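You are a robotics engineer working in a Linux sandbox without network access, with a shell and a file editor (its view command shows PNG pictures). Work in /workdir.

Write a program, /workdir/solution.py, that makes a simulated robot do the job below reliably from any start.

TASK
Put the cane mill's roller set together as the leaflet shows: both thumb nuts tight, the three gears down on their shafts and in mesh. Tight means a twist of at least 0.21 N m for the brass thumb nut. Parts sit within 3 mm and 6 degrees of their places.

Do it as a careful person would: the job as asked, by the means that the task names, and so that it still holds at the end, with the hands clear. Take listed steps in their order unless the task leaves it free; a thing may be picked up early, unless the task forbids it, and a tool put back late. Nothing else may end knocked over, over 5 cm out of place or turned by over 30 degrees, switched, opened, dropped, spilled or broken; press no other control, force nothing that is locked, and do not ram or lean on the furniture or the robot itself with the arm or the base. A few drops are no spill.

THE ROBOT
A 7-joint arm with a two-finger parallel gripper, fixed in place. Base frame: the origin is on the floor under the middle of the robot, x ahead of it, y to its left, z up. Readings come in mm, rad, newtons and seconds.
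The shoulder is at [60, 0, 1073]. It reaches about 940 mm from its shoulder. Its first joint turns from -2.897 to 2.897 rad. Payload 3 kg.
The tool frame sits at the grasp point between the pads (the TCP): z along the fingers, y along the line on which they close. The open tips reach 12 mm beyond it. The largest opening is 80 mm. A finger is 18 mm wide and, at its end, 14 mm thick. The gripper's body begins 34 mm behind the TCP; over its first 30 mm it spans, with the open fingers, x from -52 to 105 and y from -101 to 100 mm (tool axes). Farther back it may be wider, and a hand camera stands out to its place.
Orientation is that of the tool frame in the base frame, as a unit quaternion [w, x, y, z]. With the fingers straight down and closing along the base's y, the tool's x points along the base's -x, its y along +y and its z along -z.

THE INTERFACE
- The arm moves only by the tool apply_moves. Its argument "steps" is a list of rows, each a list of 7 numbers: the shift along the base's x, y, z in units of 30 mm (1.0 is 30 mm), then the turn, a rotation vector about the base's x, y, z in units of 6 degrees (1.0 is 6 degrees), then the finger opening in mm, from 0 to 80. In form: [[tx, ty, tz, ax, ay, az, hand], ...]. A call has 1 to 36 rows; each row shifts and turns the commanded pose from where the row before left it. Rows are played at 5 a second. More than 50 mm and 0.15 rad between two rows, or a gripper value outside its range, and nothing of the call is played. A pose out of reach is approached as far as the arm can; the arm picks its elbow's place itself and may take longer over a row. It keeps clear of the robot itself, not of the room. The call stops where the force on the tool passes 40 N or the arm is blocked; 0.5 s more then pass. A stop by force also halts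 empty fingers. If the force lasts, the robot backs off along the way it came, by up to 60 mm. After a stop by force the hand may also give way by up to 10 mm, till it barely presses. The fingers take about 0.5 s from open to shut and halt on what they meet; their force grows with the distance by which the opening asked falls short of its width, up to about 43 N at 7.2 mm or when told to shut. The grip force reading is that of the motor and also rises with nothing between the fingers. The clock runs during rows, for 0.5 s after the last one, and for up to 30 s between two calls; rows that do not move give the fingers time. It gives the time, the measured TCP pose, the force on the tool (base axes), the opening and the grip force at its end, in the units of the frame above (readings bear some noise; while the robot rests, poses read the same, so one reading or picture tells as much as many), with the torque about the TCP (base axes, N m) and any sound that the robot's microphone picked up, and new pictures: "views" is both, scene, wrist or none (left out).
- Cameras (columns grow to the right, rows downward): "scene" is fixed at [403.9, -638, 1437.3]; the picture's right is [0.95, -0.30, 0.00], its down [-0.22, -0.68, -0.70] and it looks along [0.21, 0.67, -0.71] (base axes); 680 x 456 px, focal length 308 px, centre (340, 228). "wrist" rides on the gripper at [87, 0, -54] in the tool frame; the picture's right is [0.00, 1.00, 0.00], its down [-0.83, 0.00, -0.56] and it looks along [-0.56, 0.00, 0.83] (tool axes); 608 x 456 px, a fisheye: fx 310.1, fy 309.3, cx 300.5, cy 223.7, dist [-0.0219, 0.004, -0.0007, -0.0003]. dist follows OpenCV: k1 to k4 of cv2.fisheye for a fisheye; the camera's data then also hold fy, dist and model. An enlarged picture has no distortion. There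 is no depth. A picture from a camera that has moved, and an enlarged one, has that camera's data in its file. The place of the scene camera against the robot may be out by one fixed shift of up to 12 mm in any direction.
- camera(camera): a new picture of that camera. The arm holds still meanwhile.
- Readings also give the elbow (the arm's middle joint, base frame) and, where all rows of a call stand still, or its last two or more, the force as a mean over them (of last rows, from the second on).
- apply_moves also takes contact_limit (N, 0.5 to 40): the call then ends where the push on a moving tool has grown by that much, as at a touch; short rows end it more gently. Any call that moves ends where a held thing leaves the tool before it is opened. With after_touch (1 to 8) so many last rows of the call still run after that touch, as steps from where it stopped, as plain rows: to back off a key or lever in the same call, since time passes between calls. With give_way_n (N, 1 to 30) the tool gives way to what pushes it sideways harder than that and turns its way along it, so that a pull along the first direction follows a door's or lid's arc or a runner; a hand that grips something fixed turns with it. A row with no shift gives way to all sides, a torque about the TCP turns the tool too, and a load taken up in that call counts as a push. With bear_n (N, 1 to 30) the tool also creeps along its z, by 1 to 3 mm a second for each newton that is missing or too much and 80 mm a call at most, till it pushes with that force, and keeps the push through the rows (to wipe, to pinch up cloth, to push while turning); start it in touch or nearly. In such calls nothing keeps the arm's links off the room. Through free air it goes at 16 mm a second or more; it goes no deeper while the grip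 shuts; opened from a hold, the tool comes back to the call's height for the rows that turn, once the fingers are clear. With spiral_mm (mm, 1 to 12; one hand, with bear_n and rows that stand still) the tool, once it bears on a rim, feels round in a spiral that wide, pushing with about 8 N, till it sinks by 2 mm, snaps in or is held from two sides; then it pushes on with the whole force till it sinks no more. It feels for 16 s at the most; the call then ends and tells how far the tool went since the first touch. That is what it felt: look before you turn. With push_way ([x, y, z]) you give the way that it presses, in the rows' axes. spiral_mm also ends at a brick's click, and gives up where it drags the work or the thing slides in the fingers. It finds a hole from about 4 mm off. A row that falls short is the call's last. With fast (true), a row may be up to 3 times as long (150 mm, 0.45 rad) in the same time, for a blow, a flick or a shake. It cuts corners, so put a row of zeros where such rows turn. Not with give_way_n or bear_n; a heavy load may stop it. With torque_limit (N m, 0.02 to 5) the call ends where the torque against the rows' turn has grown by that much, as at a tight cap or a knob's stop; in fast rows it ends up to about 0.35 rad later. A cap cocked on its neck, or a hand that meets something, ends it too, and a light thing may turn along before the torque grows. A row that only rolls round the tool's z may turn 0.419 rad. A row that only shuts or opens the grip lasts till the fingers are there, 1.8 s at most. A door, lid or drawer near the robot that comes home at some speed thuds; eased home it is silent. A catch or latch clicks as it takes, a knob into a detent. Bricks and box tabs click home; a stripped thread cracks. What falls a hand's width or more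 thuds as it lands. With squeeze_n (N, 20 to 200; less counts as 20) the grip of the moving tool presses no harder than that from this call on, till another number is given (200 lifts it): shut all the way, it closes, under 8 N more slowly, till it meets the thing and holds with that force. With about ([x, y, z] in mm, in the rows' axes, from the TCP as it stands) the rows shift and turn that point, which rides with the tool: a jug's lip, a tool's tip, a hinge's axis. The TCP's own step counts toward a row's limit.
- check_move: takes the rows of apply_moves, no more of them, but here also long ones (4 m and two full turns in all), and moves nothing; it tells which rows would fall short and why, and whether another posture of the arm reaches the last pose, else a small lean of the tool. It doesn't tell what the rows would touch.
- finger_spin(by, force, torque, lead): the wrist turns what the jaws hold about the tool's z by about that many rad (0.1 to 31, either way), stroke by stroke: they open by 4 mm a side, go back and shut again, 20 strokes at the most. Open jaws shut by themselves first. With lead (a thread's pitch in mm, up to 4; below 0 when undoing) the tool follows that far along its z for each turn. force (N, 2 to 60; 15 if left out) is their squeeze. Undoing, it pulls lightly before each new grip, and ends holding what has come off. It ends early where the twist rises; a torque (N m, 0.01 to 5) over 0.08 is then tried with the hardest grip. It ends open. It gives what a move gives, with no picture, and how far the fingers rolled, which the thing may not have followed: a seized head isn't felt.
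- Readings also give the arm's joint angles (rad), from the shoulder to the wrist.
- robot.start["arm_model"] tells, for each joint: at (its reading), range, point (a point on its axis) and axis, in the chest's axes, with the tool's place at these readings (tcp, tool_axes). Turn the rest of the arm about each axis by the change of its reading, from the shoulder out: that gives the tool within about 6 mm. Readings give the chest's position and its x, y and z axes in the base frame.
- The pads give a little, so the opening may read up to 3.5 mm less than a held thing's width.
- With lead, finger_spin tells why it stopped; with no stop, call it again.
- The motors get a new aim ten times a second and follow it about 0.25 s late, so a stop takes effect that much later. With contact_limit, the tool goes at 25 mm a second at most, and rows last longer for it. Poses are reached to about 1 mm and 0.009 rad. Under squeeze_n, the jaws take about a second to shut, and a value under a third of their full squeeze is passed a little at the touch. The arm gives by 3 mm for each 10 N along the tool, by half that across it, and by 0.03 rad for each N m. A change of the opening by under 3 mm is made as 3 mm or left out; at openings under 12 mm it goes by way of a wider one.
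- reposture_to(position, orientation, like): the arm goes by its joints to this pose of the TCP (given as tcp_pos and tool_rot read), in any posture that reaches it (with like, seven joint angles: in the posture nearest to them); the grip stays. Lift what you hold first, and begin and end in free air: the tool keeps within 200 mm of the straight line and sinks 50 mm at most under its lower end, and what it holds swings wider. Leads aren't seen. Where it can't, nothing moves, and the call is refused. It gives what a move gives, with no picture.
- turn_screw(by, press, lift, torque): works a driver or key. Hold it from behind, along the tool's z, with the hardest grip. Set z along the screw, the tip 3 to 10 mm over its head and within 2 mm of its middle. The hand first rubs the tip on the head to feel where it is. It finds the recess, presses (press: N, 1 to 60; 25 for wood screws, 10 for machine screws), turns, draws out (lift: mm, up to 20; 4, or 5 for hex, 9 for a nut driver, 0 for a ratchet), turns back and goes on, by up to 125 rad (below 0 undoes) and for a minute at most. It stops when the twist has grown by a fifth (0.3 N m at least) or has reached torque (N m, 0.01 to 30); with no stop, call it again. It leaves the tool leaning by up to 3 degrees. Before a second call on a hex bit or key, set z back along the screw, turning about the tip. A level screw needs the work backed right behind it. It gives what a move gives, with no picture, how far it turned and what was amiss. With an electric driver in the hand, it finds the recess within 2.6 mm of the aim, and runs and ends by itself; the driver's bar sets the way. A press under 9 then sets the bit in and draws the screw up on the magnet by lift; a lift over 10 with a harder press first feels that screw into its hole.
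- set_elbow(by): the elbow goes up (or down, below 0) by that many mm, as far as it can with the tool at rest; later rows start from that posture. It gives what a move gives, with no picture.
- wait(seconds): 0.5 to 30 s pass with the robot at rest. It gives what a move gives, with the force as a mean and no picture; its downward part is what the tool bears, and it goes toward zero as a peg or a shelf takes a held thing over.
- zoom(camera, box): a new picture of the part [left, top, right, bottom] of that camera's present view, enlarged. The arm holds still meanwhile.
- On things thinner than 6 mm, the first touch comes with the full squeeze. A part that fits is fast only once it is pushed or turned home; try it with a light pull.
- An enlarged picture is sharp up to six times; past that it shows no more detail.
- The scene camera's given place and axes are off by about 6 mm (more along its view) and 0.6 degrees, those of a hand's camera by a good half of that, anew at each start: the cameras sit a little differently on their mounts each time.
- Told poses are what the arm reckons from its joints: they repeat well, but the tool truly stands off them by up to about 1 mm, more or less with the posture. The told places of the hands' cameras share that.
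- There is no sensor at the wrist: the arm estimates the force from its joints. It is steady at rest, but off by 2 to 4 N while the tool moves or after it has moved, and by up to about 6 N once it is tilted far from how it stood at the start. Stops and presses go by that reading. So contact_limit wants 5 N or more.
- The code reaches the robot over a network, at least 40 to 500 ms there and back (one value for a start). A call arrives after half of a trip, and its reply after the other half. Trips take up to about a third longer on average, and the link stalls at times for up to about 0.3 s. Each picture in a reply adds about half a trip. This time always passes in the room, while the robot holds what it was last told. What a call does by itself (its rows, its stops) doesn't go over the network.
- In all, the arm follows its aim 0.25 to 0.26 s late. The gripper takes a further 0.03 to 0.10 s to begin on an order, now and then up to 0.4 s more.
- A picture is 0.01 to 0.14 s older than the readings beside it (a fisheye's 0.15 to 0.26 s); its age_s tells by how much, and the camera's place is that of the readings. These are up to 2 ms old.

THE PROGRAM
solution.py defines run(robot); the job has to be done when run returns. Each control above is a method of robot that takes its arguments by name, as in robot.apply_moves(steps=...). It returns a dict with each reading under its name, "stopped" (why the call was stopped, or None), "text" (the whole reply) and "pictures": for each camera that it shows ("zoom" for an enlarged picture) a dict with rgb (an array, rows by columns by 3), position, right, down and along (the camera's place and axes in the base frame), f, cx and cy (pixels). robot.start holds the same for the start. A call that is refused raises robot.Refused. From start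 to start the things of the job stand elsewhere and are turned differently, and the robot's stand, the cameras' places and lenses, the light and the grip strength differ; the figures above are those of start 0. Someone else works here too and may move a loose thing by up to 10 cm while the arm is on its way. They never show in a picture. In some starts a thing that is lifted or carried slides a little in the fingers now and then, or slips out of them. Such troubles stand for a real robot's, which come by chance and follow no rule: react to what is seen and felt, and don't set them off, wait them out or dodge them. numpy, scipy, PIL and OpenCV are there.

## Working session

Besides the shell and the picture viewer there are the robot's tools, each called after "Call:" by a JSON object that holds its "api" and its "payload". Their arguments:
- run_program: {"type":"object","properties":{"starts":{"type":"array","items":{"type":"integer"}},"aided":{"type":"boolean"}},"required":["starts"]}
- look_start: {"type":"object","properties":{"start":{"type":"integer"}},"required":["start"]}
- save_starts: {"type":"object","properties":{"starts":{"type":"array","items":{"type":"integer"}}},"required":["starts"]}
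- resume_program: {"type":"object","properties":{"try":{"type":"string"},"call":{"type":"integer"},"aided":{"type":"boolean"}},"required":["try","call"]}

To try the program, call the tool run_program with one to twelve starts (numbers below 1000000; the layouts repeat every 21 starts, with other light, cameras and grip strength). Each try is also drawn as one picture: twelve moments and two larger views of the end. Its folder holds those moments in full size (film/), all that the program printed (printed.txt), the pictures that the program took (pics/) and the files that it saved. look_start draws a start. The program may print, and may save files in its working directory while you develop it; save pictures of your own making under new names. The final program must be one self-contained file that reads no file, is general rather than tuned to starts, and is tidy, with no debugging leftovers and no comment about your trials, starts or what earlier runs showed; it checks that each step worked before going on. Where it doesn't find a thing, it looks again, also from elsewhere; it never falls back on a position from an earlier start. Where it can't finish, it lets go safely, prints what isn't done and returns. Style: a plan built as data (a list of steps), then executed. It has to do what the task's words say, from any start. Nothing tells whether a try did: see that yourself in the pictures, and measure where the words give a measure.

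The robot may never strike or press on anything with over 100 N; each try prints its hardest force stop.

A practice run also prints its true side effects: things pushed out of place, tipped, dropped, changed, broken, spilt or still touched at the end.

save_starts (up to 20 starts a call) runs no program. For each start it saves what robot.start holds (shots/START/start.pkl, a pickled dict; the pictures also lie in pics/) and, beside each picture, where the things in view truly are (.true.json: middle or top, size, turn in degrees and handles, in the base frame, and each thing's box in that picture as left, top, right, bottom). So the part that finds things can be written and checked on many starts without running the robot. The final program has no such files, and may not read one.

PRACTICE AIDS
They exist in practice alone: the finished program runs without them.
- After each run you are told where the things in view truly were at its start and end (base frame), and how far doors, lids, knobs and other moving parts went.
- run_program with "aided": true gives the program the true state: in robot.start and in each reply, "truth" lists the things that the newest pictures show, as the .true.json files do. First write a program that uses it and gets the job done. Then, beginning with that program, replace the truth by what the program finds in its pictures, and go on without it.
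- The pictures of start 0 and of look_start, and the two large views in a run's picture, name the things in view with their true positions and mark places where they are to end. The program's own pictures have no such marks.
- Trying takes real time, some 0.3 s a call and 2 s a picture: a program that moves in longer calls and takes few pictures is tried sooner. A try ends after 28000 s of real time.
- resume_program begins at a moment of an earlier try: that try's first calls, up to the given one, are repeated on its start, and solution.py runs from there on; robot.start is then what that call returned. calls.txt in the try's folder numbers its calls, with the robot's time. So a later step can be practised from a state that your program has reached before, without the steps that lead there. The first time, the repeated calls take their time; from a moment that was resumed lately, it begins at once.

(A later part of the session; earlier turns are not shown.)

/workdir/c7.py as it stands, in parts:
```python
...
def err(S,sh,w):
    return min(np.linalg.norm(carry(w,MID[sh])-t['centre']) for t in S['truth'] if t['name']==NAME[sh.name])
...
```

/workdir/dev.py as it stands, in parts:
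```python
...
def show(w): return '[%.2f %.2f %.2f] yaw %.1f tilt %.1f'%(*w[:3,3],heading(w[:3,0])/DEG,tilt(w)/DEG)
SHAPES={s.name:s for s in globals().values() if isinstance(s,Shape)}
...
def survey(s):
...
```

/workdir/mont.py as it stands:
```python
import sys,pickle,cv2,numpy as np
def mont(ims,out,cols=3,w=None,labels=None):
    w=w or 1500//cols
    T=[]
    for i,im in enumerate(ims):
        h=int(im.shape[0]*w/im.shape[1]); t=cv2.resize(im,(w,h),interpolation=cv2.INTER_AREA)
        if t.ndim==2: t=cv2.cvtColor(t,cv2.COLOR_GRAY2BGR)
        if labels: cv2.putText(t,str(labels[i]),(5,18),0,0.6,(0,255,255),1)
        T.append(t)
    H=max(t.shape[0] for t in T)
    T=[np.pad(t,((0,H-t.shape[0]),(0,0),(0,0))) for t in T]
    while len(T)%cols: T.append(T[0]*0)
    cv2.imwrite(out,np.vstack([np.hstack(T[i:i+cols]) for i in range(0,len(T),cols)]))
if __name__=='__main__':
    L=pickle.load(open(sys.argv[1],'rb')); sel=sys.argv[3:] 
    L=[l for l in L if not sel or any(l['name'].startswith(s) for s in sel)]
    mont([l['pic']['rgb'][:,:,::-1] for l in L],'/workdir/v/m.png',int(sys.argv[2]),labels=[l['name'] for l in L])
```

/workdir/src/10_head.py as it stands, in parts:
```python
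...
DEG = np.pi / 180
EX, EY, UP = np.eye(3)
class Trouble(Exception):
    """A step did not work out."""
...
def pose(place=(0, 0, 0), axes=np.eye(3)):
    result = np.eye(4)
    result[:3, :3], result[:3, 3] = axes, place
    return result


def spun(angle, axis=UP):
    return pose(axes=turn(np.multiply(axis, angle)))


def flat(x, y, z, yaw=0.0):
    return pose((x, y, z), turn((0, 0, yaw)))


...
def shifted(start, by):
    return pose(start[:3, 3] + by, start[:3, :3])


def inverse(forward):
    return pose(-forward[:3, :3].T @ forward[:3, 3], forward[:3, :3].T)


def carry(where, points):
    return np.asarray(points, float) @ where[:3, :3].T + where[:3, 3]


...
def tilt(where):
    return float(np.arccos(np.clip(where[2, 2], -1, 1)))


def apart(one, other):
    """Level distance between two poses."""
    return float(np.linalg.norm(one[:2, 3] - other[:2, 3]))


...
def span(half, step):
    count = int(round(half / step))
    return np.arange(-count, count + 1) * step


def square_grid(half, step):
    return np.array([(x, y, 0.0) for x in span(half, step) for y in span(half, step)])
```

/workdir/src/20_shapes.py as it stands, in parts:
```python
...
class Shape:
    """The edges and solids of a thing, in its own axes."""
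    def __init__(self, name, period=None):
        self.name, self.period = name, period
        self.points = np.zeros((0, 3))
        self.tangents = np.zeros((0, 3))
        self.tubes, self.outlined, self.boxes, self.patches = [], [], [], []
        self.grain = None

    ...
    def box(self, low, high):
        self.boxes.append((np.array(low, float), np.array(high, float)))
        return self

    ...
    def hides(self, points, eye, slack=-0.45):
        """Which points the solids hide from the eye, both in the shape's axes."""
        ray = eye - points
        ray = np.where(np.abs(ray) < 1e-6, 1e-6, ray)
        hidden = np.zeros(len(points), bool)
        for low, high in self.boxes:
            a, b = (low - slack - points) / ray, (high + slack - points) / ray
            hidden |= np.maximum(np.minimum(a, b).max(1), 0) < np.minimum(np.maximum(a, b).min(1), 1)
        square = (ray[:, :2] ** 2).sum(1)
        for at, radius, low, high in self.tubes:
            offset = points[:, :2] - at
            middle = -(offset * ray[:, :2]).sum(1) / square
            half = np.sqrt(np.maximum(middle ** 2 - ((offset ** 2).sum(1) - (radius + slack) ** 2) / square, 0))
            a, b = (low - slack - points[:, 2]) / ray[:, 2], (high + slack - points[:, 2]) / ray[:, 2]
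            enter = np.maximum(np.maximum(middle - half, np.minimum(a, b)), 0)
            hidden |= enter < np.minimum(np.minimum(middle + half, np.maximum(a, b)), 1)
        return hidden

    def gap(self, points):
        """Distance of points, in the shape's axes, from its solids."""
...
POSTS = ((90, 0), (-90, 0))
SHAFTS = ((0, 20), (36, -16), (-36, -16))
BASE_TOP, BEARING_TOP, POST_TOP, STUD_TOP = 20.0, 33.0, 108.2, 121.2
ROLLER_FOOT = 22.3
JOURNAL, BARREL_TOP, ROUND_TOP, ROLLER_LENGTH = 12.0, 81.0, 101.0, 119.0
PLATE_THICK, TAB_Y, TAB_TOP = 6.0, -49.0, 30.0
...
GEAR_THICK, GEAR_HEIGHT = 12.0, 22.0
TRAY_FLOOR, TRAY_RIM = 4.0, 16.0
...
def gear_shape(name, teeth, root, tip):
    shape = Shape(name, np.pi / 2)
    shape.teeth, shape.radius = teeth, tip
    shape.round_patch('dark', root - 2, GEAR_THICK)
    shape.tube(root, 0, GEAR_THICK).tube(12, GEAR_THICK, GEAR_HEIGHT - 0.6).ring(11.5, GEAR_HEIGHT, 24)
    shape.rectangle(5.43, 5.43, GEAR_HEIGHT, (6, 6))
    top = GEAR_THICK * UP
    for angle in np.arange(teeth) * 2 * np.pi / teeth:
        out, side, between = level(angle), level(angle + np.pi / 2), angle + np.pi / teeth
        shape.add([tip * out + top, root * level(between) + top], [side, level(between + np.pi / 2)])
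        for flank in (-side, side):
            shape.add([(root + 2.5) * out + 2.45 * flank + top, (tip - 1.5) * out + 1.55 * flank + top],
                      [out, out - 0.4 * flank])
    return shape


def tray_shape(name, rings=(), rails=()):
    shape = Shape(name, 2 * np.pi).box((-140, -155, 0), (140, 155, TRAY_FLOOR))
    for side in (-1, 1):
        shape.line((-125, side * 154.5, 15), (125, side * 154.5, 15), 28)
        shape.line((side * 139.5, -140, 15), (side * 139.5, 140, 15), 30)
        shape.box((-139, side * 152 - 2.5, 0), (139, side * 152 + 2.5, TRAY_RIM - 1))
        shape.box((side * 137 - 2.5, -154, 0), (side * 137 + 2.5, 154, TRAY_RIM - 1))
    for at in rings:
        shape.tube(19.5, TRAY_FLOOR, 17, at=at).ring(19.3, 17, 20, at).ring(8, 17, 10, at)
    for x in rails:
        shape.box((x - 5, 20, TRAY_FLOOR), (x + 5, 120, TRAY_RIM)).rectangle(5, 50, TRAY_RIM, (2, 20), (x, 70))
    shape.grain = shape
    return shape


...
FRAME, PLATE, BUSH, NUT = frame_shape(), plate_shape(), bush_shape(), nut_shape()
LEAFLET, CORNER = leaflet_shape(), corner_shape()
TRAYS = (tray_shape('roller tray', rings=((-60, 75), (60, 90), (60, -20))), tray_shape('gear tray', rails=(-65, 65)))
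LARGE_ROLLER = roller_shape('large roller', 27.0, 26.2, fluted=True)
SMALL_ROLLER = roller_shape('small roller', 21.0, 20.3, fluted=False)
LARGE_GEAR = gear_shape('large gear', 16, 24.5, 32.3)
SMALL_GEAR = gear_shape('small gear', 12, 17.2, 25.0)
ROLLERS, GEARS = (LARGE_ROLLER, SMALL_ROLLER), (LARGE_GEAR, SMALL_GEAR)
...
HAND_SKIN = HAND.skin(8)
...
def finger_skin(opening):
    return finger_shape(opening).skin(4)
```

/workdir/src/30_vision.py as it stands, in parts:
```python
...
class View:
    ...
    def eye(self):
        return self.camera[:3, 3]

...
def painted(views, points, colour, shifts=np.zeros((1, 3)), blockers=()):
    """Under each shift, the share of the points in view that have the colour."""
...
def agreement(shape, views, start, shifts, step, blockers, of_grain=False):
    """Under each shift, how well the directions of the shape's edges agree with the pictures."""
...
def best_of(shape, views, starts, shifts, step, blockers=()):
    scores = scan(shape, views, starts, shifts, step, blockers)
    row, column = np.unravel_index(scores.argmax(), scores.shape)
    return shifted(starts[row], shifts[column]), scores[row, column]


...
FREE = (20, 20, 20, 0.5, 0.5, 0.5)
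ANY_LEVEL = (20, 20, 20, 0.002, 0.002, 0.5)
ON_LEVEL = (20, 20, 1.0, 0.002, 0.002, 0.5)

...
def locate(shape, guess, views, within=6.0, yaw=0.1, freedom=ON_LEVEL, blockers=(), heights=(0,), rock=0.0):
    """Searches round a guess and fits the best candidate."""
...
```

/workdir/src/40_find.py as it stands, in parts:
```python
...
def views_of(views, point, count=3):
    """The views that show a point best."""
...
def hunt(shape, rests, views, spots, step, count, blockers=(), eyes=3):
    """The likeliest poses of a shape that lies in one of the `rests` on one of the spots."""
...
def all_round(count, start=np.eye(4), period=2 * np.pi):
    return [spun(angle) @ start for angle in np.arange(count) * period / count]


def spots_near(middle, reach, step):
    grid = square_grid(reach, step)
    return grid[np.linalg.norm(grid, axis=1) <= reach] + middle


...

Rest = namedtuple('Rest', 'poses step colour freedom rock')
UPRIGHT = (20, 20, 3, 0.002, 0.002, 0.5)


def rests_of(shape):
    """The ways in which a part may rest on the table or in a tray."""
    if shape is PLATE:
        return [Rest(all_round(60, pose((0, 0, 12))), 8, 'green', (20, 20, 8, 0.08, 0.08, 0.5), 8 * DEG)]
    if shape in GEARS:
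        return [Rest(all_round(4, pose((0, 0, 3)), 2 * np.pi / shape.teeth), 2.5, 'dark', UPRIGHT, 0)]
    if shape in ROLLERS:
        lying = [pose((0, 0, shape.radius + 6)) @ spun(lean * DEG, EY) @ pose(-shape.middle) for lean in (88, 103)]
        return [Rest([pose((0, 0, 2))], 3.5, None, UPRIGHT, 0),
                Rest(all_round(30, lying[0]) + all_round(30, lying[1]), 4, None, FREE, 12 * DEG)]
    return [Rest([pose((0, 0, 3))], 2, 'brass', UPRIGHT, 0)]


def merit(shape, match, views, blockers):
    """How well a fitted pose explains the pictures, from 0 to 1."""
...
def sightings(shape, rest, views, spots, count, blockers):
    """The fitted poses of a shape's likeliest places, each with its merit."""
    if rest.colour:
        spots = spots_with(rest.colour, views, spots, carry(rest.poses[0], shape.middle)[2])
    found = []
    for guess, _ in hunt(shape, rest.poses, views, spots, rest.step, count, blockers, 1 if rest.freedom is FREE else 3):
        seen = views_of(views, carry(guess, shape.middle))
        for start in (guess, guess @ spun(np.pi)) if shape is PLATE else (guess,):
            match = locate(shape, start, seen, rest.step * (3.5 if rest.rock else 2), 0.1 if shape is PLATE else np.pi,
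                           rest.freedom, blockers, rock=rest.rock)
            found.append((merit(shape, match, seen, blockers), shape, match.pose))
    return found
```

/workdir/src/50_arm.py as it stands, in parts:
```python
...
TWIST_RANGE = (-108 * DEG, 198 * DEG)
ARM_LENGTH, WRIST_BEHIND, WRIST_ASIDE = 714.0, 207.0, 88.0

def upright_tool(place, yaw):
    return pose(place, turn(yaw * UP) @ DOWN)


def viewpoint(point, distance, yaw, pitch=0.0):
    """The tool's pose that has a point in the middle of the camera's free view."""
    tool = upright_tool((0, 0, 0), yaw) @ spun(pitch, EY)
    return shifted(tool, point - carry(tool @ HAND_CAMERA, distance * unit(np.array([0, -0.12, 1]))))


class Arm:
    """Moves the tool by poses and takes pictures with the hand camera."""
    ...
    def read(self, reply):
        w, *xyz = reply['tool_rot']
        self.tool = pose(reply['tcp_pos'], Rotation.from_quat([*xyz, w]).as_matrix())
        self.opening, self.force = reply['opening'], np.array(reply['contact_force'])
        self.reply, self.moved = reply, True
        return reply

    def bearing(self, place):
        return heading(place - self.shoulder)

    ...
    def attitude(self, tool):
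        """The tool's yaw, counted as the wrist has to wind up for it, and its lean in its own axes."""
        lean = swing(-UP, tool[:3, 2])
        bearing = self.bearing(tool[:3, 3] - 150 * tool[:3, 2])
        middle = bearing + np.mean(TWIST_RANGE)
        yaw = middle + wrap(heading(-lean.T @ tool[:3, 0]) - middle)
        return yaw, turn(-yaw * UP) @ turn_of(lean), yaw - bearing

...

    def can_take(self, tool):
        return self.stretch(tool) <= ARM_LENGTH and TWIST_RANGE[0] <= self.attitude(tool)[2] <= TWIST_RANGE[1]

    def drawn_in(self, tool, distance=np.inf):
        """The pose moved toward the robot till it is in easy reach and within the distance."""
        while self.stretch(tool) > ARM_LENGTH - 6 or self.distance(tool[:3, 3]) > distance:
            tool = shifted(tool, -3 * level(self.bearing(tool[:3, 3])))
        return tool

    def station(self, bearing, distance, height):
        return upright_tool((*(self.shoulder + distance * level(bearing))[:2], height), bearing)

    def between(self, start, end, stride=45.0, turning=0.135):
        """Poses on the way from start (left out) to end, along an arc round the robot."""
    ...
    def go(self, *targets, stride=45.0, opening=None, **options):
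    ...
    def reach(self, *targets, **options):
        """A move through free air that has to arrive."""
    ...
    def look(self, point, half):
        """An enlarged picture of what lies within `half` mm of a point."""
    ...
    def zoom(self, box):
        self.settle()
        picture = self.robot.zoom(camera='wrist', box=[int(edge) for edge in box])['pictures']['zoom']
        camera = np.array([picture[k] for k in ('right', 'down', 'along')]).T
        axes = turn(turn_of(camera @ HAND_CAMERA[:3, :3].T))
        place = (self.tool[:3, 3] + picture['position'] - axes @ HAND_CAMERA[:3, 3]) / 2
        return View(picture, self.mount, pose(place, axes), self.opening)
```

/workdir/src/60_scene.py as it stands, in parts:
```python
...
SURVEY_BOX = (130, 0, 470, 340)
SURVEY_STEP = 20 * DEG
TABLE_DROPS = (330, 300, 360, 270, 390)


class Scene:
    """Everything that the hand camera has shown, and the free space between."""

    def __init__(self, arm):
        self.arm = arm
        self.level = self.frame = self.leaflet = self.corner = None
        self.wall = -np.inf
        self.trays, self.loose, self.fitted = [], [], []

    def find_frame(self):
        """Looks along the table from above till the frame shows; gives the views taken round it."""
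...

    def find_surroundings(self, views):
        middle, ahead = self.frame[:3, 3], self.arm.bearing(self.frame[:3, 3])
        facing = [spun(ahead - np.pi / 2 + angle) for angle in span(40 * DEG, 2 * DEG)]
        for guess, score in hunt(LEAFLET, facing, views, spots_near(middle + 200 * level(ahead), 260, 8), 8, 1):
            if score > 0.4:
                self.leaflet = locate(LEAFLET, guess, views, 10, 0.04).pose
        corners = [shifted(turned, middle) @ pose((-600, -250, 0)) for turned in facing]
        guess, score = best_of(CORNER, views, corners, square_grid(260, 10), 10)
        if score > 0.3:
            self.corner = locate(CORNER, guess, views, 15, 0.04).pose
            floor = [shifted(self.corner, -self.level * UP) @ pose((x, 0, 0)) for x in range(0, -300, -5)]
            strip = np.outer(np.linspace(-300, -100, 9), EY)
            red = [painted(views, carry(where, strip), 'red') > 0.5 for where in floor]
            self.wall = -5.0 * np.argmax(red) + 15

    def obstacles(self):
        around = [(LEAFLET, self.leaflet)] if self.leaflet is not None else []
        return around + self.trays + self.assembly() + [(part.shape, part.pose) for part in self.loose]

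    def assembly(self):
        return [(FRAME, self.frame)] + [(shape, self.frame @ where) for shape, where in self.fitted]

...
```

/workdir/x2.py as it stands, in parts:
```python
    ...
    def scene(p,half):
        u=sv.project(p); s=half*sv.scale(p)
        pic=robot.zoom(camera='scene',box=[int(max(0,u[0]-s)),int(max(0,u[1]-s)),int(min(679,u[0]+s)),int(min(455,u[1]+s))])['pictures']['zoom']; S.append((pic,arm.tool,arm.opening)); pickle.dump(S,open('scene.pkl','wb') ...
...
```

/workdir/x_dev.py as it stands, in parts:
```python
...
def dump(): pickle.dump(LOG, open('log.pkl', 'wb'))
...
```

```bash
cd /workdir; python3 - <<'E'
def sub(f,a,b):
    s=open(f).read(); assert s.count(a)==1,(f,a,s.count(a)); open(f,'w').write(s.replace(a,b))
sub('src/40_find.py',"""        for start in (guess, guess @ spun(np.pi)) if shape is PLATE else (guess,):
""","""        for start in [guess] + ([guess @ rest.about_face] if rest.rock else []):
""")
sub('src/40_find.py',"'poses step colour freedom rock')","'poses step colour freedom rock about_face', defaults=(UPRIGHT, 0, None))")
sub('src/40_find.py',"""UPRIGHT = (20, 20, 3, 0.002, 0.002, 0.5)
""","")
sub('src/30_vision.py',"""ON_LEVEL = (""","""UPRIGHT = (20, 20, 3, 0.002, 0.002, 0.5)
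ON_LEVEL = (""")
sub('src/40_find.py',"0.5), 8 * DEG)]","0.5), 8 * DEG, spun(np.pi))]")
sub('src/40_find.py',"'dark', UPRIGHT, 0)","'dark')")
sub('src/40_find.py',"'brass', UPRIGHT, 0)","'brass')")
sub('src/40_find.py',"""3.5, None, UPRIGHT, 0),""","""3.5, None),""")
sub('src/40_find.py',"""FREE, 12 * DEG)]""","""FREE, 12 * DEG, end_for_end)]""")
sub('src/40_find.py',"""        return [Rest([pose((0, 0, 2))], 3.5""","""        end_for_end = pose((0, 0, JOURNAL + BARREL_TOP)) @ spun(np.pi, EY)
        return [Rest([pose((0, 0, 2))], 3.5""")
s=open('src/60_scene.py').read()
a=s.index('    def find_surroundings'); b=s.index('    def obstacles')
s=s[:a]+'''    def facing(self, half, step):
        """Turns of a thing whose y leads roughly away from the robot."""
        return [spun(self.arm.bearing(self.frame[:3, 3]) - np.pi / 2 + angle) for angle in span(half, step)]

    def find_corner(self, views):
        """Finds the table's edges and the wall beside it."""
        starts = [shifted(turned, self.frame[:3, 3]) @ pose((-600, -250, 0)) for turned in self.facing(0.7, 2 * DEG)]
        guess, score = best_of(CORNER, views, starts, square_grid(260, 10), 10)
        if score > 0.3:
            self.corner = locate(CORNER, guess, views, 15, 0.04).pose
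            floor = [shifted(self.corner, -self.level * UP) @ pose((x, 0, 0)) for x in range(0, -300, -5)]
            strip = np.outer(np.linspace(-300, -100, 9), EY)
            red = [painted(views, carry(where, strip), 'red') > 0.5 for where in floor]
            self.wall = -5.0 * np.argmax(red) + 15

    def find_leaflet(self, views):
        """Finds the leaflet; as long as it does not show, it is taken to stand right behind the frame."""
        square = self.facing(0, 1)[0] if self.corner is None else self.corner
        self.leaflet = pose(self.frame[:3, 3], square[:3, :3]) @ pose((0, 135, 0))
        spots = spots_near(carry(self.leaflet, (0, 70, 0)), 260, 8)
        for guess, score in hunt(LEAFLET, self.facing(0.7, 2 * DEG), views, spots, 8, 1):
            if score > 0.4:
                self.leaflet = locate(LEAFLET, guess, views, 10, 0.04).pose

    def find_trays(self, views):
        self.trays, things = [], self.obstacles()
        for shape in TRAYS:
            spots = self.spots(self.frame[:3, 3], 560, 6, ())
            spots = spots[np.linalg.norm(spots - self.frame[:3, 3], axis=1) > 190]
            guesses = hunt(shape, self.facing(0.7, 2.5 * DEG), views, spots, 6, 3, things, eyes=2)
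            matches = [locate(shape, guess, views_of(views, guess[:3, 3]), 8, 0.05, blockers=things) for guess, _ in guesses]
            best = max(matches, key=lambda match: match.share, default=None)
            if best and best.share > 0.45:
                self.trays.append((shape, best.pose))

    def spots(self, middle, reach, step, things):
        """Spots on the table round a place that are within reach and free of the things."""
        spots = spots_near(np.r_[middle[:2], self.level], reach, step)
        distance = np.linalg.norm((spots - self.arm.shoulder)[:, :2], axis=1)
        spots = spots[(distance > 280) & (distance < 1000)]
        if self.corner is not None:
            spots = spots[(carry(inverse(self.corner), spots)[:, :2] > 0).all(1)]
        for shape, where in things:
            spots = spots[shape.gap(carry(inverse(where), spots + 10 * UP)) > 4]
        return spots

    def missing(self, shape):
        known = [part.shape for part in self.loose] + [fitted for fitted, _ in self.fitted]
        return STOCK[shape] - known.count(shape)

    def take_stock(self, views, middle, reach):
        """Adds the parts that show round a place and are not known yet."""
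        for kind, way in SEARCHES:
            if all(self.missing(shape) <= 0 for shape in kind):
                continue
            things, found = self.things(), []
            for shape in kind:
                rest = rests_of(shape)[way]
                if way == 0 or self.missing(shape) > 0:
                    spots = self.spots(middle, reach, rest.step, things)
                    found += sightings(shape, rest, views, spots, max(self.missing(shape), 0) + 3, things)
            for worth, shape, where in sorted(found, key=lambda sighting: -sighting[0]):
                core = carry(where, shape.middle + 0.6 * (shape.cloud - shape.middle))
                alone = all(other.gap(carry(inverse(there), core)).min() > 0 for other, there in self.things())
                if alone and worth > (0.4 if self.missing(shape) > 0 else 0.6):
                    self.loose.append(Part(shape, where))

    def things(self):
        return [(LEAFLET, self.leaflet)] + self.assembly() + [(part.shape, part.pose) for part in self.loose]

'''+s[b:]
s=s.replace('''        around = [(LEAFLET, self.leaflet)] if self.leaflet is not None else []
        return around + self.trays + self.assembly() + [(part.shape, part.pose) for part in self.loose]
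''','''        return self.things() + self.trays
''')
s=s.replace('''

class Scene:''','''STOCK = {LARGE_ROLLER: 1, SMALL_ROLLER: 2, PLATE: 1, NUT: 2, BUSH: 3, LARGE_GEAR: 1, SMALL_GEAR: 2}
SEARCHES = (((PLATE,), 0), (ROLLERS, 0), ((BUSH, NUT), 0), (GEARS, 0), (ROLLERS, 1))


class Part:
    def __init__(self, shape, where):
        self.shape, self.pose = shape, where

    @property
    def middle(self):
        return carry(self.pose, self.shape.middle)


class Scene:''')
open('src/60_scene.py','w').write(s)
E
cat >> dev.py <<'E'
def fake_scene(S):
    arm=Arm.__new__(Arm); arm.shoulder=S['shoulder']; arm.mount=S['mount']; sc=Scene(arm); sc.frame=S['frame']; sc.level=sc.frame[2,3]; sc.corner=S['corner']; sc.wall=S['wall']; return sc
E
cat > c13.py <<'E'
from c7 import *
for s in map(int,sys.argv[1:]):
    S=survey(s); views=S['inner']+S['outer']; t0=time.time(); sc=fake_scene(S); sc.find_corner(S['inner']); sc.find_leaflet(views); sc.take_stock(views,sc.frame[:3,3],680); t1=time.time(); sc.find_trays(views)
    lt=[t for t in S['truth'] if t['name']=='leaflet']
    tr=[(sh.name[:4],round(min(np.linalg.norm(w[:2,3]-t['centre'][:2]) for t in S['truth'] if t['name']==sh.name))) for sh,w in sc.trays]
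    print(s,'missing',{k.name:sc.missing(k) for k in STOCK if sc.missing(k)},'bad',[(p.shape.name,round(err(S,p.shape,p.pose)),p.middle.round()) for p in sc.loose if err(S,p.shape,p.pose)>3.5],tr,'leaf',[round(np.linalg.norm(carry(sc.leaflet,(0,97,0))[:2]-t['centre'][:2])) for t in lt[:1]],'%.0f+%.0f'%(t1-t0,time.time()-t1),flush=True)
    pickle.dump(dict(loose=[(p.shape.name,p.pose) for p in sc.loose],trays=[(a.name,b) for a,b in sc.trays],leaflet=sc.leaflet,corner=sc.corner,wall=sc.wall,frame=sc.frame,shoulder=S['shoulder']),open('sc/%d.pkl'%s,'wb'))
E
mkdir -p sc; export OMP_NUM_THREADS=1 OPENBLAS_NUM_THREADS=1; python3 c13.py 0 1 2 3 4 5 6 7 8 9 > o1.txt & python3 c13.py 10 11 12 13 14 15 16 17 18 19 > o2.txt; wait; cat o1.txt o2.txt
```

```text
0 missing {} bad [] [('roll', 522), ('gear', 467)] leaf [3] 31+15
1 missing {} bad [('small roller', 4, array([699., 391., 799.]))] [('roll', 397), ('gear', 526)] leaf [4] 31+15
2 missing {} bad [('large roller', 4, array([269., 569., 802.]))] [('roll', 2), ('gear', 1)] leaf [4] 19+15
3 missing {} bad [] [('roll', 556), ('gear', 1)] leaf [2] 47+15
4 missing {'bearing plate': -1} bad [] [('roll', 510), ('gear', 484)] leaf [3] 32+14
5 missing {} bad [('bearing plate', 5, array([ 772., -200.,  770.])), ('small roller', 4, array([606., 534., 801.])), ('small roller', 5, array([753., 330., 801.])), ('bush', 5, array([ 671., -233.,  750.])), ('bush', 4, array([ 668., -285.,  750.])), ('bush', 4, array([ 675., -124.,  751.])), ('thumb nut', 6, array([827., 339., 751.])), ('thumb nut', 5, array([813., 438., 751.])), ('large gear', 4, array([ 596., -199.,  753.]))] [('roll', 629), ('gear', 5)] leaf [7] 21+16
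6 missing {'bearing plate': -1} bad [] [('roll', 0), ('gear', 461)] leaf [3] 25+18
7 missing {} bad [] [('roll', 430), ('gear', 518)] leaf [3] 24+18
8 missing {} bad [] [('roll', 1), ('gear', 1)] leaf [2] 24+19
9 missing {'small roller': 1} bad [] [('roll', 1), ('gear', 2)] leaf [2] 39+17
10 missing {} bad [] [('roll', 573), ('gear', 467)] leaf [4] 20+15
11 missing {'bearing plate': -1} bad [] [('roll', 1), ('gear', 1)] leaf [2] 21+16
12 missing {'bearing plate': -1} bad [] [('roll', 510), ('gear', 439)] leaf [2] 24+15
13 missing {} bad [] [('roll', 1), ('gear', 1)] leaf [2] 31+16
14 missing {} bad [('large roller', 4, array([236., 517., 769.]))] [('roll', 537), ('gear', 0)] leaf [2] 29+16
15 missing {'bearing plate': -1} bad [] [('roll', 1), ('gear', 1)] leaf [3] 40+17
16 missing {} bad [] [('roll', 2), ('gear', 4)] leaf [2] 31+15
17 missing {} bad [('thumb nut', 4, array([690., 396., 752.])), ('small roller', 4, array([665., 572., 761.]))] [('roll', 2), ('gear', 1)] leaf [2] 28+18
18 missing {} bad [] [('roll', 1), ('gear', 0)] leaf [3] 25+17
19 missing {} bad [] [('roll', 1), ('gear', 3)] leaf [2] 22+17
```

```bash
cd /workdir; python3 - <<'E'
def sub(f,a,b):
    s=open(f).read(); assert s.count(a)==1,(f,a,s.count(a)); open(f,'w').write(s.replace(a,b))
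sub('src/60_scene.py',"""                core = carry(where, shape.middle + 0.6 * (shape.cloud - shape.middle))
                alone = all(other.gap(carry(inverse(there), core)).min() > 0 for other, there in self.things())
""","""                alone = not any(overlap((shape, where), thing) for thing in self.things())
""")
sub('src/60_scene.py',"""        for shape in TRAYS:
            spots = self.spots(self.frame[:3, 3], 560, 6, ())
            spots = spots[np.linalg.norm(spots - self.frame[:3, 3], axis=1) > 190]
""","""        for shape, contents in zip(TRAYS, ((*ROLLERS, NUT), (*GEARS, BUSH, PLATE))):
            places = [part.middle for part in self.loose if part.shape in contents]
            spots = self.spots(np.mean(places, axis=0), 190, 6, ()) if places else np.zeros((0, 3))
""")
sub('src/60_scene.py',"spots, 6, 3, things, eyes=2)","spots, 6, 4, things, eyes=2)")
open('src/40_find.py','a').write('''

def overlap(one, other):
    """Whether two (shape, pose) things would fill the same space."""
    return any((shape.gap(carry(inverse(where) @ there, inside.cloud)) < 1).mean() > 0.15
               for (shape, where), (inside, there) in ((one, other), (other, one)))
''')
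E
cat > c11.py <<'E'
from c7 import *
s=9; S=survey(s); views=S['inner']+S['outer']; sh=SMALL_ROLLER; rest=rests_of(sh)[1]; sc=fake_scene(S); sc.find_leaflet(views)
t=[t for t in S['truth'] if t['name']=='small mill roller' and t['tilt']>45][0]; c=np.array(t['centre'],float); print(t)
spots=sc.spots(c,150,4,sc.things()); print(np.linalg.norm(spots[:,:2]-c[:2],axis=1).min())
G=hunt(sh,rest.poses,views,spots,4,8,sc.things(),1); print([('%.2f %d'%(sc_,np.linalg.norm(carry(g,sh.middle)-c))) for g,sc_ in G])
seen=views_of(views,c)
for v in seen:
    g,s_=best_of(sh,[v],[shifted(r,np.r_[c[:2],740]) for r in rest.poses],square_grid(8,2),4); print(v.name,s_,show(g),[ (agreement(a,[v],g,np.zeros((1,3)),4,(),b)) for a,b in ((sh,False),(sh.grain,True))])
    m=locate(sh,g,seen,14,np.pi,FREE,rock=rest.rock); print('   ',err(S,sh,m.pose),merit(sh,m,seen,[]),m.share,tilt(m.pose)/DEG)
E
python3 c11.py
```

```text
{'name': 'small mill roller', 'centre': [327.0, 749.0, 766.0], 'size': [42.0, 42.0, 119.0], 'yaw': -115.0, 'tilt': 104, 'foot_top_z': [729.0, 803.0]}
0.0
['0.31 4', '0.29 20', '0.24 20', '0.24 16', '0.23 40', '0.22 124', '0.21 144', '0.20 124']
17 0.4019074001662322 [272.74 770.27 780.39] yaw 156.0 tilt 103.0 [array([0.35]), array([0.53])]
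    3.904732425599349 0.3631656813410748 0.4148936170212766 103.60886738569421
16 0.31124999468971065 [274.74 768.27 780.39] yaw 156.0 tilt 103.0 [array([0.31]), array([0.37])]
    3.819014350059385 0.35718085084513024 0.40552016985138006 103.73417937916234
1 0.13174939820711734 [270.74 764.27 780.39] yaw 156.0 tilt 103.0 [array([0.27]), array([-0.18])]
    3.758549177326085 0.36211921916601275 0.41702127659574467 103.99796087435118
```

```bash
cd /workdir
export OMP_NUM_THREADS=1 OPENBLAS_NUM_THREADS=1; (python3 c13.py 0 1 2 3 4 5 6 7 8 9 > o1.txt & python3 c13.py 10 11 12 13 14 15 16 17 18 19 > o2.txt; wait; cat o1.txt o2.txt | sed 's/bad .*\] \[(.roll/[(roll/'); grep -A12 "thumb nut far" runs/010_start12/printed.txt | cut -c1-520 | head -16
```

```text
0 missing {} [(roll', 2), ('gear', 1)] leaf [3] 33+6
1 missing {} [(roll', 1), ('gear', 3)] leaf [4] 33+6
2 missing {} [(roll', 2), ('gear', 1)] leaf [4] 21+6
3 missing {} [(roll', 1), ('gear', 1)] leaf [2] 48+5
4 missing {} [(roll', 2), ('gear', 3)] leaf [3] 32+6
5 missing {} [(roll', 5), ('gear', 5)] leaf [7] 22+6
6 missing {} [(roll', 0), ('gear', 1)] leaf [3] 27+5
7 missing {} [(roll', 1), ('gear', 2)] leaf [3] 26+7
8 missing {} [(roll', 1), ('gear', 1)] leaf [2] 25+7
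9 missing {'small roller': 1} [(roll', 1), ('gear', 2)] leaf [2] 40+6
10 missing {} [(roll', 1), ('gear', 1)] leaf [4] 21+5
11 missing {} [(roll', 1), ('gear', 1)] leaf [2] 22+6
12 missing {} [(roll', 1), ('gear', 2)] leaf [2] 25+6
13 missing {} [(roll', 1), ('gear', 1)] leaf [2] 32+6
14 missing {} [(roll', 1), ('gear', 0)] leaf [2] 30+6
15 missing {} [(roll', 1), ('gear', 1)] leaf [3] 42+6
16 missing {} [(roll', 2), ('gear', 3)] leaf [2] 32+6
17 missing {} [(roll', 2), ('gear', 1)] leaf [2] 31+6
18 missing {} [(roll', 1), ('gear', 0)] leaf [3] 27+7
19 missing {} [(roll', 1), ('gear', 3)] leaf [2] 22+6
thumb nut far [280.22 614.81 743.81] yaw 35.1 tilt 0.0 0.74
   near [280.23 615.10 743.14] yaw 35.2 tilt 0.0 0.72
    down [280.6 614.9 759.7] F [-1.7 -0.7 -0.1] M [0.1, -0.18, 0.07] op 43.7 0.0  
    shut [280.5 614.9 759.8] F [-1.8 -1.4 -0.1] M [0.2, -0.13, 0.07] op 29.4 22.8  
    lift [279.7 615.7 790.3] F [-0.3 -0.7  0.2] M [0.02, -0.08, -0.06] op 29.4 22.7  
    weight [279.8 615.7 790.3] F [-0.2 -0.7  0.3] M [0.01, -0.07, -0.05] op 29.4 22.8  
   inhand [-0.84  0.2  17.06] was [-0.19  0.34 16.66] rot [0.   0.43 0.  ] 0.89
   inhand [-1.03  0.14 17.15] was [-0.84  0.2  17.06] rot [ 0.06 -0.19  0.  ] 0.96
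    touch [433.9 374.2 876.6] F [-0.2 -0.3  2.3] M [-0.14, 0.0, -0.01] op 29.4 22.7 stopped in row 4: the force on the tool changed by as much as was asked; the commanded pose now lies on the row's line, as far along as the tool got 
   foot [-0.18  0.16  4.7 ]
{'stopped': None, 'clock': 233.5, 'tcp_pos': [434.3, 375.0, 875.8], 'tool_rot': [-0.004, 0.741, 0.671, 0.0], 'contact_force': [-1.0, -1.8, 0.2], 'mean force': [-0.98, -1.71, 0.0], 'moment': [0.23, -0.03, -0.03], 'opening': 45.8, 'finger_force': 0.1, 'fingers rolled': 18.151, 'strokes': 7}
{'stopped': None, 'clock': 303.5, 'tcp_pos': [434.9, 374.6, 874.1], 'tool_rot': [-0.001, 0.223, 0.975, 0.0], 'contact_force': [0.4, -0.3, 0.8], 'mean force': [0.17, -0.48, 1.0], 'moment': [0.06, -0.03, -0.05], 'opening': 45.1, 'finger_force': 0.2, 'fingers rolled': 15.376, 'strokes': 7}
{'stopped': 'the twist at the wrist rose to the torque asked for', 'clock': 378.6, 'tcp_pos': [434.2, 375.1, 876.9], 'tool_rot': [0.001, -0.517, 0.856, 0.0], 'contact_force': [0.3, -1.1, 1.8], 'mean force': [0.36, -1.17, 1.75], 'moment': [0.09, -0.04, 0.0], 'opening': 44.6, 'finger_force': 0.1, 'fingers rolled': 11.03, 'strokes': 8}
--
thumb nut far [118.88 774.37 739.62] yaw 152.0 tilt 0.0 0.75
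   near [118.78 774.60 739.53] yaw 152.0 tilt 0.0 0.71
```

```bash
cd /workdir; python3 - <<'E'
def sub(f,a,b):
    s=open(f).read(); assert s.count(a)==1,(f,a,s.count(a)); open(f,'w').write(s.replace(a,b))
# collision-only solids
sub('src/20_shapes.py',"self.tubes, self.outlined, self.boxes, self.patches = [], [], [], []","self.tubes, self.outlined, self.toothed, self.boxes, self.patches = [], [], [], [], []")
sub('src/20_shapes.py',"""        for at, radius, low, high in self.tubes:
            across =""","""        for at, radius, low, high in self.tubes + self.toothed:
            across =""")
sub('src/20_shapes.py',"""        for at, radius, low, high in self.tubes:
            rim =""","""        for at, radius, low, high in self.tubes + self.toothed:
            rim =""")
sub('src/20_shapes.py',"""    shape.teeth, shape.radius = teeth, tip
""","""    shape.teeth, shape.toothed = teeth, [(np.zeros(2), tip, 0, GEAR_THICK)]
""")
sub('src/20_shapes.py',"""shape = Shape(name, 2 * np.pi).box((-140, -155, 0), (140, 155, TRAY_FLOOR))""","""shape = Shape(name, 2 * np.pi)""")
sub('src/20_shapes.py',"""LARGE_ROLLER = roller""","""TRAY_BOTTOM = Shape('tray bottom').box((-138, -153, 0), (138, 153, TRAY_FLOOR))
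LARGE_ROLLER = roller""")
sub('src/20_shapes.py',"""SHAFTS = (""","""SHAFTS = (""")
s=open('src/60_scene.py').read()
s=s[:s.index('    def things(self):')]+'''    def survey(self, distance, height, step):
        """Views from a row of stations above the table."""
        arm, views = self.arm, []
        bearings = arm.bearing(self.frame[:3, 3]) + span(40 * DEG, step)
        for bearing in bearings[::-1 if arm.bearing(arm.aim[:3, 3]) > bearings.mean() else 1]:
            tool = arm.drawn_in(arm.station(bearing, distance, self.level + height))
            if self.room(tool, 80) > 25:
                self.travel(tool, opening=80)
                views.append(arm.zoom(SURVEY_BOX))
        return views

    def look_round(self, place, distance=300, half=190):
        """Views of a place from three sides."""
        arm, views = self.arm, []
        middle = np.r_[place[:2], self.level + 20]
        for twist in (0, -50 * DEG, 60 * DEG):
            tool = arm.drawn_in(viewpoint(middle, distance, arm.bearing(middle) + twist, 8 * DEG))
            while self.room(tool, 80) < 25 and arm.distance(tool[:3, 3]) > 400:
                tool = arm.drawn_in(shifted(tool, 10 * UP), arm.distance(tool[:3, 3]) - 15)
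            self.travel(tool, opening=None if self.held else 80)
            views.append(arm.look(middle, half))
        return views

    def search(self, shape, near=None):
        """Looks for a kind of part, first round a place and then all over the table, till one more is known."""
        known = self.missing(shape)
        if near is not None:
            self.take_stock(self.look_round(near), near, 200)
        for stations in SURVEYS:
            if self.missing(shape) < known:
                return
            self.take_stock([view for station in stations for view in self.survey(*station)], self.frame[:3, 3], 750)

    # What is where

    def assembly(self):
        return [(FRAME, self.frame)] + [(shape, self.frame @ where) for shape, where in self.fitted]

    def things(self, but=None):
        loose = [(part.shape, part.pose) for part in self.loose if part is not but]
        return [(LEAFLET, self.leaflet)] + self.assembly() + loose

    def in_hand(self, tool):
        return [(self.held.shape, tool @ self.held.pose)] if self.held else []

    def support(self, place):
        """The height of the table or tray at a place."""
        in_tray = any(TRAY_BOTTOM.gap(carry(inverse(where), [(*place[:2], self.level)]))[0] < 2 for _, where in self.trays)
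        return self.level + TRAY_FLOOR * in_tray

    def gaps(self, points, but=None):
        """The least distances of the points from the table, the wall and each known thing near them."""
        gaps = [points[:, 2].min() - self.level]
        if self.corner is not None:
            gaps.append(carry(inverse(self.corner), points)[:, 0].min() - self.wall)
        for shape, where in self.things(but) + self.trays + [(TRAY_BOTTOM, where) for _, where in self.trays]:
            near = points[np.linalg.norm(points - carry(where, shape.middle), axis=1) < shape.size + 50]
            if len(near):
                gaps.append(shape.gap(carry(inverse(where), near)).min())
        return np.array(gaps)

    def hand_gaps(self, tool, opening):
        """The gaps round the fingers, and round the hand less a margin."""
        return np.r_[self.gaps(carry(tool, finger_skin(round(opening)))), self.gaps(carry(tool, HAND_SKIN)) - 2]

    def room(self, tool, opening):
        """How much room the hand and what it holds have in a pose."""
        load = [self.gaps(carry(where, shape.cloud)).min() for shape, where in self.in_hand(tool)]
        return min([self.hand_gaps(tool, opening).min(), *load])

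    def travel(self, target, opening=None):
        """Goes to a pose: straight if it is near and the way is clear, else up, across and down."""
        arm = self.arm
        body = np.vstack([HAND_SKIN[::3], finger_skin(80)[::3], finger_skin(20)[::3],
                          *(carry(where, shape.cloud) for shape, where in self.in_hand(np.eye(4)))])

        def raised(tool):
            return shifted(tool, max(0, self.level + TRAVEL_HEIGHT - carry(tool, body)[:, 2].min()) * UP)

        def margin(way):
            poses = [step for a, b in zip(way, way[1:]) for step in arm.between(a, b, 25, 0.2)]
            if max(map(arm.stretch, poses)) > max(ARM_LENGTH, arm.stretch(way[0]), arm.stretch(way[-1])) + 1:
                return -np.inf
            return min(self.gaps(carry(tool, body)).min() for tool in poses)

        ways = [[arm.aim, target]] if apart(arm.aim, target) < 90 and margin([arm.aim, target]) > 12 else []
        start, end = arm.drawn_in(raised(arm.aim)), arm.drawn_in(raised(target))
        for limit in (np.inf, 650, 560, 470):
            across = arm.between(arm.drawn_in(start, limit), arm.drawn_in(end, limit))
            ways.append([start, arm.drawn_in(start, limit), *map(raised, across), end])
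        best = next((way for way in ways if way[0] is arm.aim or margin(way) > 15), None) or max(ways, key=margin)
        arm.reach(*best, target, opening=opening)
'''
s=s.replace("self.trays, self.loose, self.fitted = [], [], []","self.trays, self.loose, self.fitted, self.held = [], [], [], None")
s=s.replace("known = [part.shape for part in self.loose] + [fitted for fitted, _ in self.fitted]","known = [part.shape for part in self.loose] + [other for other, _ in self.fitted + self.in_hand(np.eye(4))]")
s=s.replace("self.trays, things = [], self.obstacles()","self.trays, things = [], self.things()")
s=s.replace("TABLE_DROPS = (","SURVEYS = (((440, 370, 20 * DEG), (690, 320, 18 * DEG)), ((400, 260, 13 * DEG), (600, 230, 11 * DEG), (770, 230, 9 * DEG)))\nTRAVEL_HEIGHT = 165.0\nTABLE_DROPS = (")
open('src/60_scene.py','w').write(s)
E
cat > src/70_grips.py <<'E'


# ---------------------------------------------------------------- choosing grips

PAD_MIDDLE, PAD_HALF = 3.0, 9.0
Grip = namedtuple('Grip', 'tool width lasting')
# Where a part is taken: the width there, and how near to its foot the fingers may come.
HANDLES = {LARGE_ROLLER: (14, 85), SMALL_ROLLER: (14, 85), PLATE: (10, 8), NUT: (30, 4), BUSH: (32, 7.3),
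           LARGE_GEAR: (24, 13.5), SMALL_GEAR: (24, 13.5)}


def grip_at(place, yaw, pitch):
    return upright_tool(place, yaw) @ spun(pitch, EY) @ pose((0, 0, -PAD_MIDDLE))


def grips_of(shape, lying):
    """Poses of the tool in a part's axes.  A lasting grip leaves the part free to be fitted."""
    width, floor = HANDLES[shape]
    at = (0, TAB_Y) if shape is PLATE else (0, 0)
    yaws = (0, np.pi) if shape is PLATE else np.arange(36) * 10 * DEG
    if lying:
        pitches = [side * (np.pi / 2 + angle) for side in (-1, 1) for angle in span(50 * DEG, 10 * DEG)]
        places = [(floor + 11.5, width, True)] + [(height, 2 * shape.radius, False) for height in (50, 38, 26)]
        return [Grip(grip_at((*at, height), yaw, pitch), across, lasting)
                for height, across, lasting in places for yaw in yaws for pitch in pitches]
    return [Grip(grip_at((*at, floor + PAD_HALF * (np.cos(pitch) + abs(np.sin(pitch)))), yaw, pitch), width, True)
            for yaw in yaws for pitch in span(50 * DEG, 5 * DEG)]


def lean_of(tool):
    return np.pi - tilt(tool)


def awkwardness(arm, tool):
    """What speaks against a pose of the tool, as far as the arm goes."""
    stretch = arm.stretch(tool)
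    if lean_of(tool) > 52 * DEG or stretch > FULL_LENGTH:
        return np.inf
    twist = arm.attitude(tool)[2]
    if not TWIST_RANGE[0] <= twist <= TWIST_RANGE[1]:
        return np.inf
    return lean_of(tool) / (8 * DEG) + abs(twist - 20 * DEG) / (90 * DEG) + max(0, stretch - ARM_LENGTH + 6) ** 2 / 25


def crowding(scene, tool, opening):
    """What speaks against a pose of the hand, as far as its neighbours go."""
    gaps = scene.hand_gaps(tool, opening)
    return np.inf if gaps.min() < 0.7 else float((np.maximum(0, 6 - gaps) ** 2).sum() / 5)


def cheapest(scene, options):
    """Of (cost, tool, width, payload) options, the easiest as (cost, payload, opening); None if none will do."""
    best = (np.inf, None, None)
    costs = [cost + awkwardness(scene.arm, tool) for cost, tool, _, _ in options]
    for index in np.argsort(costs):
        if costs[index] >= best[0]:
            break
        _, tool, width, payload = options[index]
        for spare, risk in ((14, 0), (7, 1.5)):
            total = costs[index] + risk + crowding(scene, tool, width + spare)
            if total < best[0]:
                best = (total, payload, width + spare)
    return best if best[1] is not None else None


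def choose_grip(scene, parts, shunned=()):
    """The easiest part to take as (part, grip, opening).  Grips near the shunned tool poses count as harder."""
    options = []
    for part in parts:
        for grip in grips_of(part.shape, part.lying):
            tool = part.pose @ grip.tool
            if lean_of(tool) < 52 * DEG:
                tried = sum(apart(tool, other) < 25 and abs(tool[:3, 1] @ other[:3, 1]) > 0.85 for other in shunned)
                off_middle = 0 if grip.lasting else 8 + abs(grip.tool[2, 3] - 50) / 8
                options.append((3 * tried + off_middle, tool, grip.width, (part, grip)))
    best = cheapest(scene, options)
    if best is None:
        raise Trouble(f'no way to take the {parts[0].shape.name}')
    return (*best[1], best[2])


def choose_goal(scene, goals, width):
    """Of (cost, pose) goals for the part in hand, the easiest as (pose, opening); None if none will do."""
    best = cheapest(scene, [(cost, goal @ inverse(scene.held.pose), width, goal) for cost, goal in goals])
    return best and best[1:]


def bench_goals(scene, lying):
    """Clear places within easy reach to set the part in hand down, as (cost, pose) goals."""
    arm, shape = scene.arm, scene.held.shape
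    rest = pose((0, 0, shape.radius)) @ spun(np.pi / 2, EY) @ pose(-shape.middle) if lying else np.eye(4)
    spots = scene.spots(scene.frame[:3, 3], 560, 20, ())
    if scene.corner is not None:
        spots = spots[(carry(inverse(scene.corner), spots)[:, :2] > 70).all(1)]
    spots = spots[np.abs(np.linalg.norm((spots - arm.shoulder)[:, :2], axis=1) - 560) < 140]
    rooms = np.full(len(spots), 45.0 + shape.size)
    for other, where in scene.things() + scene.trays:
        rooms = np.minimum(rooms, other.gap(carry(inverse(where), spots + 10 * UP)))
    costs = (45 + shape.size - rooms) / 4 + np.linalg.norm((spots - arm.tool[:3, 3])[:, :2], axis=1) / 100
    goals = []
    for index in np.argsort(costs)[:6]:
        place = np.r_[spots[index, :2], scene.support(spots[index])]
        for turned in all_round(12, rest):
            goal = shifted(turned, place)
            if scene.gaps(carry(shifted(goal, 7 * UP), shape.cloud)).min() > 5:
                goals.append((costs[index], goal))
    return goals
E
python3 - <<'E'
def sub(f,a,b):
    s=open(f).read(); assert s.count(a)==1,(f,a,s.count(a)); open(f,'w').write(s.replace(a,b))
import os; os.chdir('/workdir')
sub('src/50_arm.py',"ARM_LENGTH, WRIST_BEHIND, WRIST_ASIDE = 714.0, 207.0, 88.0","ARM_LENGTH, FULL_LENGTH, WRIST_BEHIND, WRIST_ASIDE = 714.0, 719.5, 207.0, 88.0")
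sub('src/50_arm.py','''    def can_take(self, tool):
        return self.stretch(tool) <= ARM_LENGTH and TWIST_RANGE[0] <= self.attitude(tool)[2] <= TWIST_RANGE[1]

''','')
sub('src/60_scene.py','''        return carry(self.pose, self.shape.middle)
''','''        return carry(self.pose, self.shape.middle)

    @property
    def lying(self):
        return tilt(self.pose) > 45 * DEG
''')
E
cat >> dev.py <<'E'
def stored_scene(s):
    D=pickle.load(open('/workdir/sc/%d.pkl'%s,'rb')); sc=fake_scene(dict(D,mount=np.zeros(6))); sc.leaflet=D['leaflet']
    sc.loose=[Part(SHAPES[n],w) for n,w in D['loose']]; sc.trays=[([t for t in TRAYS if t.name==n][0],w) for n,w in D['trays']]; return sc
E
cat > c14.py <<'E'
from dev import *
import time
SEATS=[(LARGE_ROLLER,flat(*SHAFTS[0],ROLLER_FOOT))]+[(SMALL_ROLLER,flat(*s,ROLLER_FOOT)) for s in SHAFTS[1:]]+[(PLATE,flat(0,0,POST_TOP))]+[(NUT,flat(*s,POST_TOP+6)) for s in POSTS]+[(BUSH,flat(*s,POST_TOP)) for s in SHAFTS]+[(g,flat(*s,123.3)) for g,s in zip((LARGE_GEAR,SMALL_GEAR,SMALL_GEAR),SHAFTS)]
for s in map(int,sys.argv[1:]):
    sc=stored_scene(s); arm=sc.arm; t0=time.time(); out=[]
    for sh,seat in SEATS:
        P=[p for p in sc.loose if p.shape is sh]; nm=sh.name[0]+sh.name.split()[-1][0]
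        try: p,g,op=choose_grip(sc,P)
        except Exception as e: out.append(nm+' NOGRIP'); sc.fitted.append((sh,seat)); continue
        t=p.pose@g.tool; room=np.sort(sc.hand_gaps(t,op)); txt=''
        if lean_of(t)>9*DEG or p.lying or op-g.width<10 or arm.stretch(t)>712: txt+='%s lean%d tw%d d%d sp%d r%.1f%s'%('L' if p.lying else '',lean_of(t)/DEG,arm.attitude(t)[2]/DEG,arm.stretch(t),op-g.width,room[0],'' if g.lasting else ' h%d'%g.tool[2,3])
        sc.loose.remove(p); sc.held=Part(sh,inverse(g.tool if sh not in ROLLERS else grip_at((0,0,94),0,0))); arm.tool=t
        n=1 if sh is PLATE else 4 if sh in GEARS else 36
        r=choose_goal(sc,[(0,sc.frame@seat@w) for w in all_round(n)],HANDLES[sh][0])
        if r is None: txt+=' NOGOAL'
        else:
            t=r[0]@inverse(sc.held.pose); room=np.sort(sc.hand_gaps(t,r[1]))
            if r[1]-HANDLES[sh][0]<10 or arm.stretch(t)>712 or room[0]<1.2: txt+=' >sp%d d%d r%.1f'%(r[1]-HANDLES[sh][0],arm.stretch(t),room[0])
        if txt: out.append(nm+' '+txt)
        sc.held=None; sc.fitted.append((sh,seat))
    print(s,' | '.join(out),'(%.0fs)'%(time.time()-t0),flush=True)
E
export OMP_NUM_THREADS=1 OPENBLAS_NUM_THREADS=1; python3 c14.py 0 1 2 3 4 5 6 7 8 9 > o1.txt & python3 c14.py 10 11 12 13 14 15 16 17 18 19 > o2.txt; wait; cat o1.txt o2.txt
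```

```text
0 sr NOGRIP (15s)
1 lr L lean3 tw109 d562 sp14 r5.0 | sg  >sp7 d546 r3.8 | sg  >sp7 d478 r3.8 (20s)
2 sr  lean15 tw19 d705 sp14 r4.0 | sg  >sp7 d511 r3.4 | sg  >sp7 d582 r3.8 (13s)
3 lr L lean2 tw73 d397 sp14 r5.0 | sr L lean23 tw52 d702 sp14 r3.3 h36 | sg  >sp7 d620 r3.4 (12s)
4 sr  lean34 tw10 d708 sp14 r4.0 | sr L lean10 tw44 d713 sp14 r7.4 h37 | bp  NOGOAL | tn  lean0 tw-39 d616 sp7 r3.0 | sg  >sp7 d671 r3.7 (16s)
5 bp  NOGOAL | tn  lean20 tw27 d705 sp14 r2.9 | tn  lean35 tw179 d705 sp14 r2.6 (11s)
6 sr  lean14 tw16 d700 sp14 r4.0 (11s)
7  (11s)
8 sr  lean24 tw7 d708 sp14 r4.0 | sg  >sp7 d473 r3.4 (12s)
9 sr  lean20 tw18 d707 sp14 r4.0 | sr NOGRIP | tn  lean10 tw17 d700 sp14 r4.1 | sg  lean10 tw70 d426 sp14 r1.5 >sp7 d518 r3.0 (14s)
10 sg  >sp7 d546 r2.4 (13s)
11 sg  >sp7 d431 r3.4 | sg  lean10 tw87 d548 sp14 r1.5 (14s)
12  (12s)
13 sr L lean3 tw-21 d532 sp14 r5.0 | bp  NOGOAL (13s)
14 lr L lean3 tw3 d439 sp14 r5.0 | sr  lean9 tw23 d698 sp14 r4.0 | tn  lean10 tw20 d709 sp14 r2.0 (12s)
15 lr L lean2 tw83 d459 sp14 r5.0 | sr L lean14 tw-44 d668 sp14 r5.0 | sr L lean18 tw42 d716 sp14 r4.3 h24 | sg  >sp7 d543 r2.4 | sg  >sp7 d568 r3.4 (13s)
16 lr L lean1 tw77 d427 sp14 r5.0 | sr  lean29 tw22 d707 sp14 r4.0 | bp  lean9 tw80 d711 sp14 r2.0 NOGOAL | tn  lean10 tw45 d712 sp14 r2.8 (11s)
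17 sr  lean24 tw15 d704 sp14 r4.0 | sr L lean11 tw55 d710 sp14 r6.1 h49 | bp  lean16 tw-21 d709 sp14 r2.0 | tn  >sp14 d715 r4.0 | sg  >sp7 d589 r3.7 (11s)
18 sr  lean19 tw18 d706 sp14 r4.0 | tn  lean9 tw53 d707 sp14 r3.4 (12s)
19 sr  lean14 tw17 d709 sp14 r4.0 | bp  NOGOAL (14s)
```

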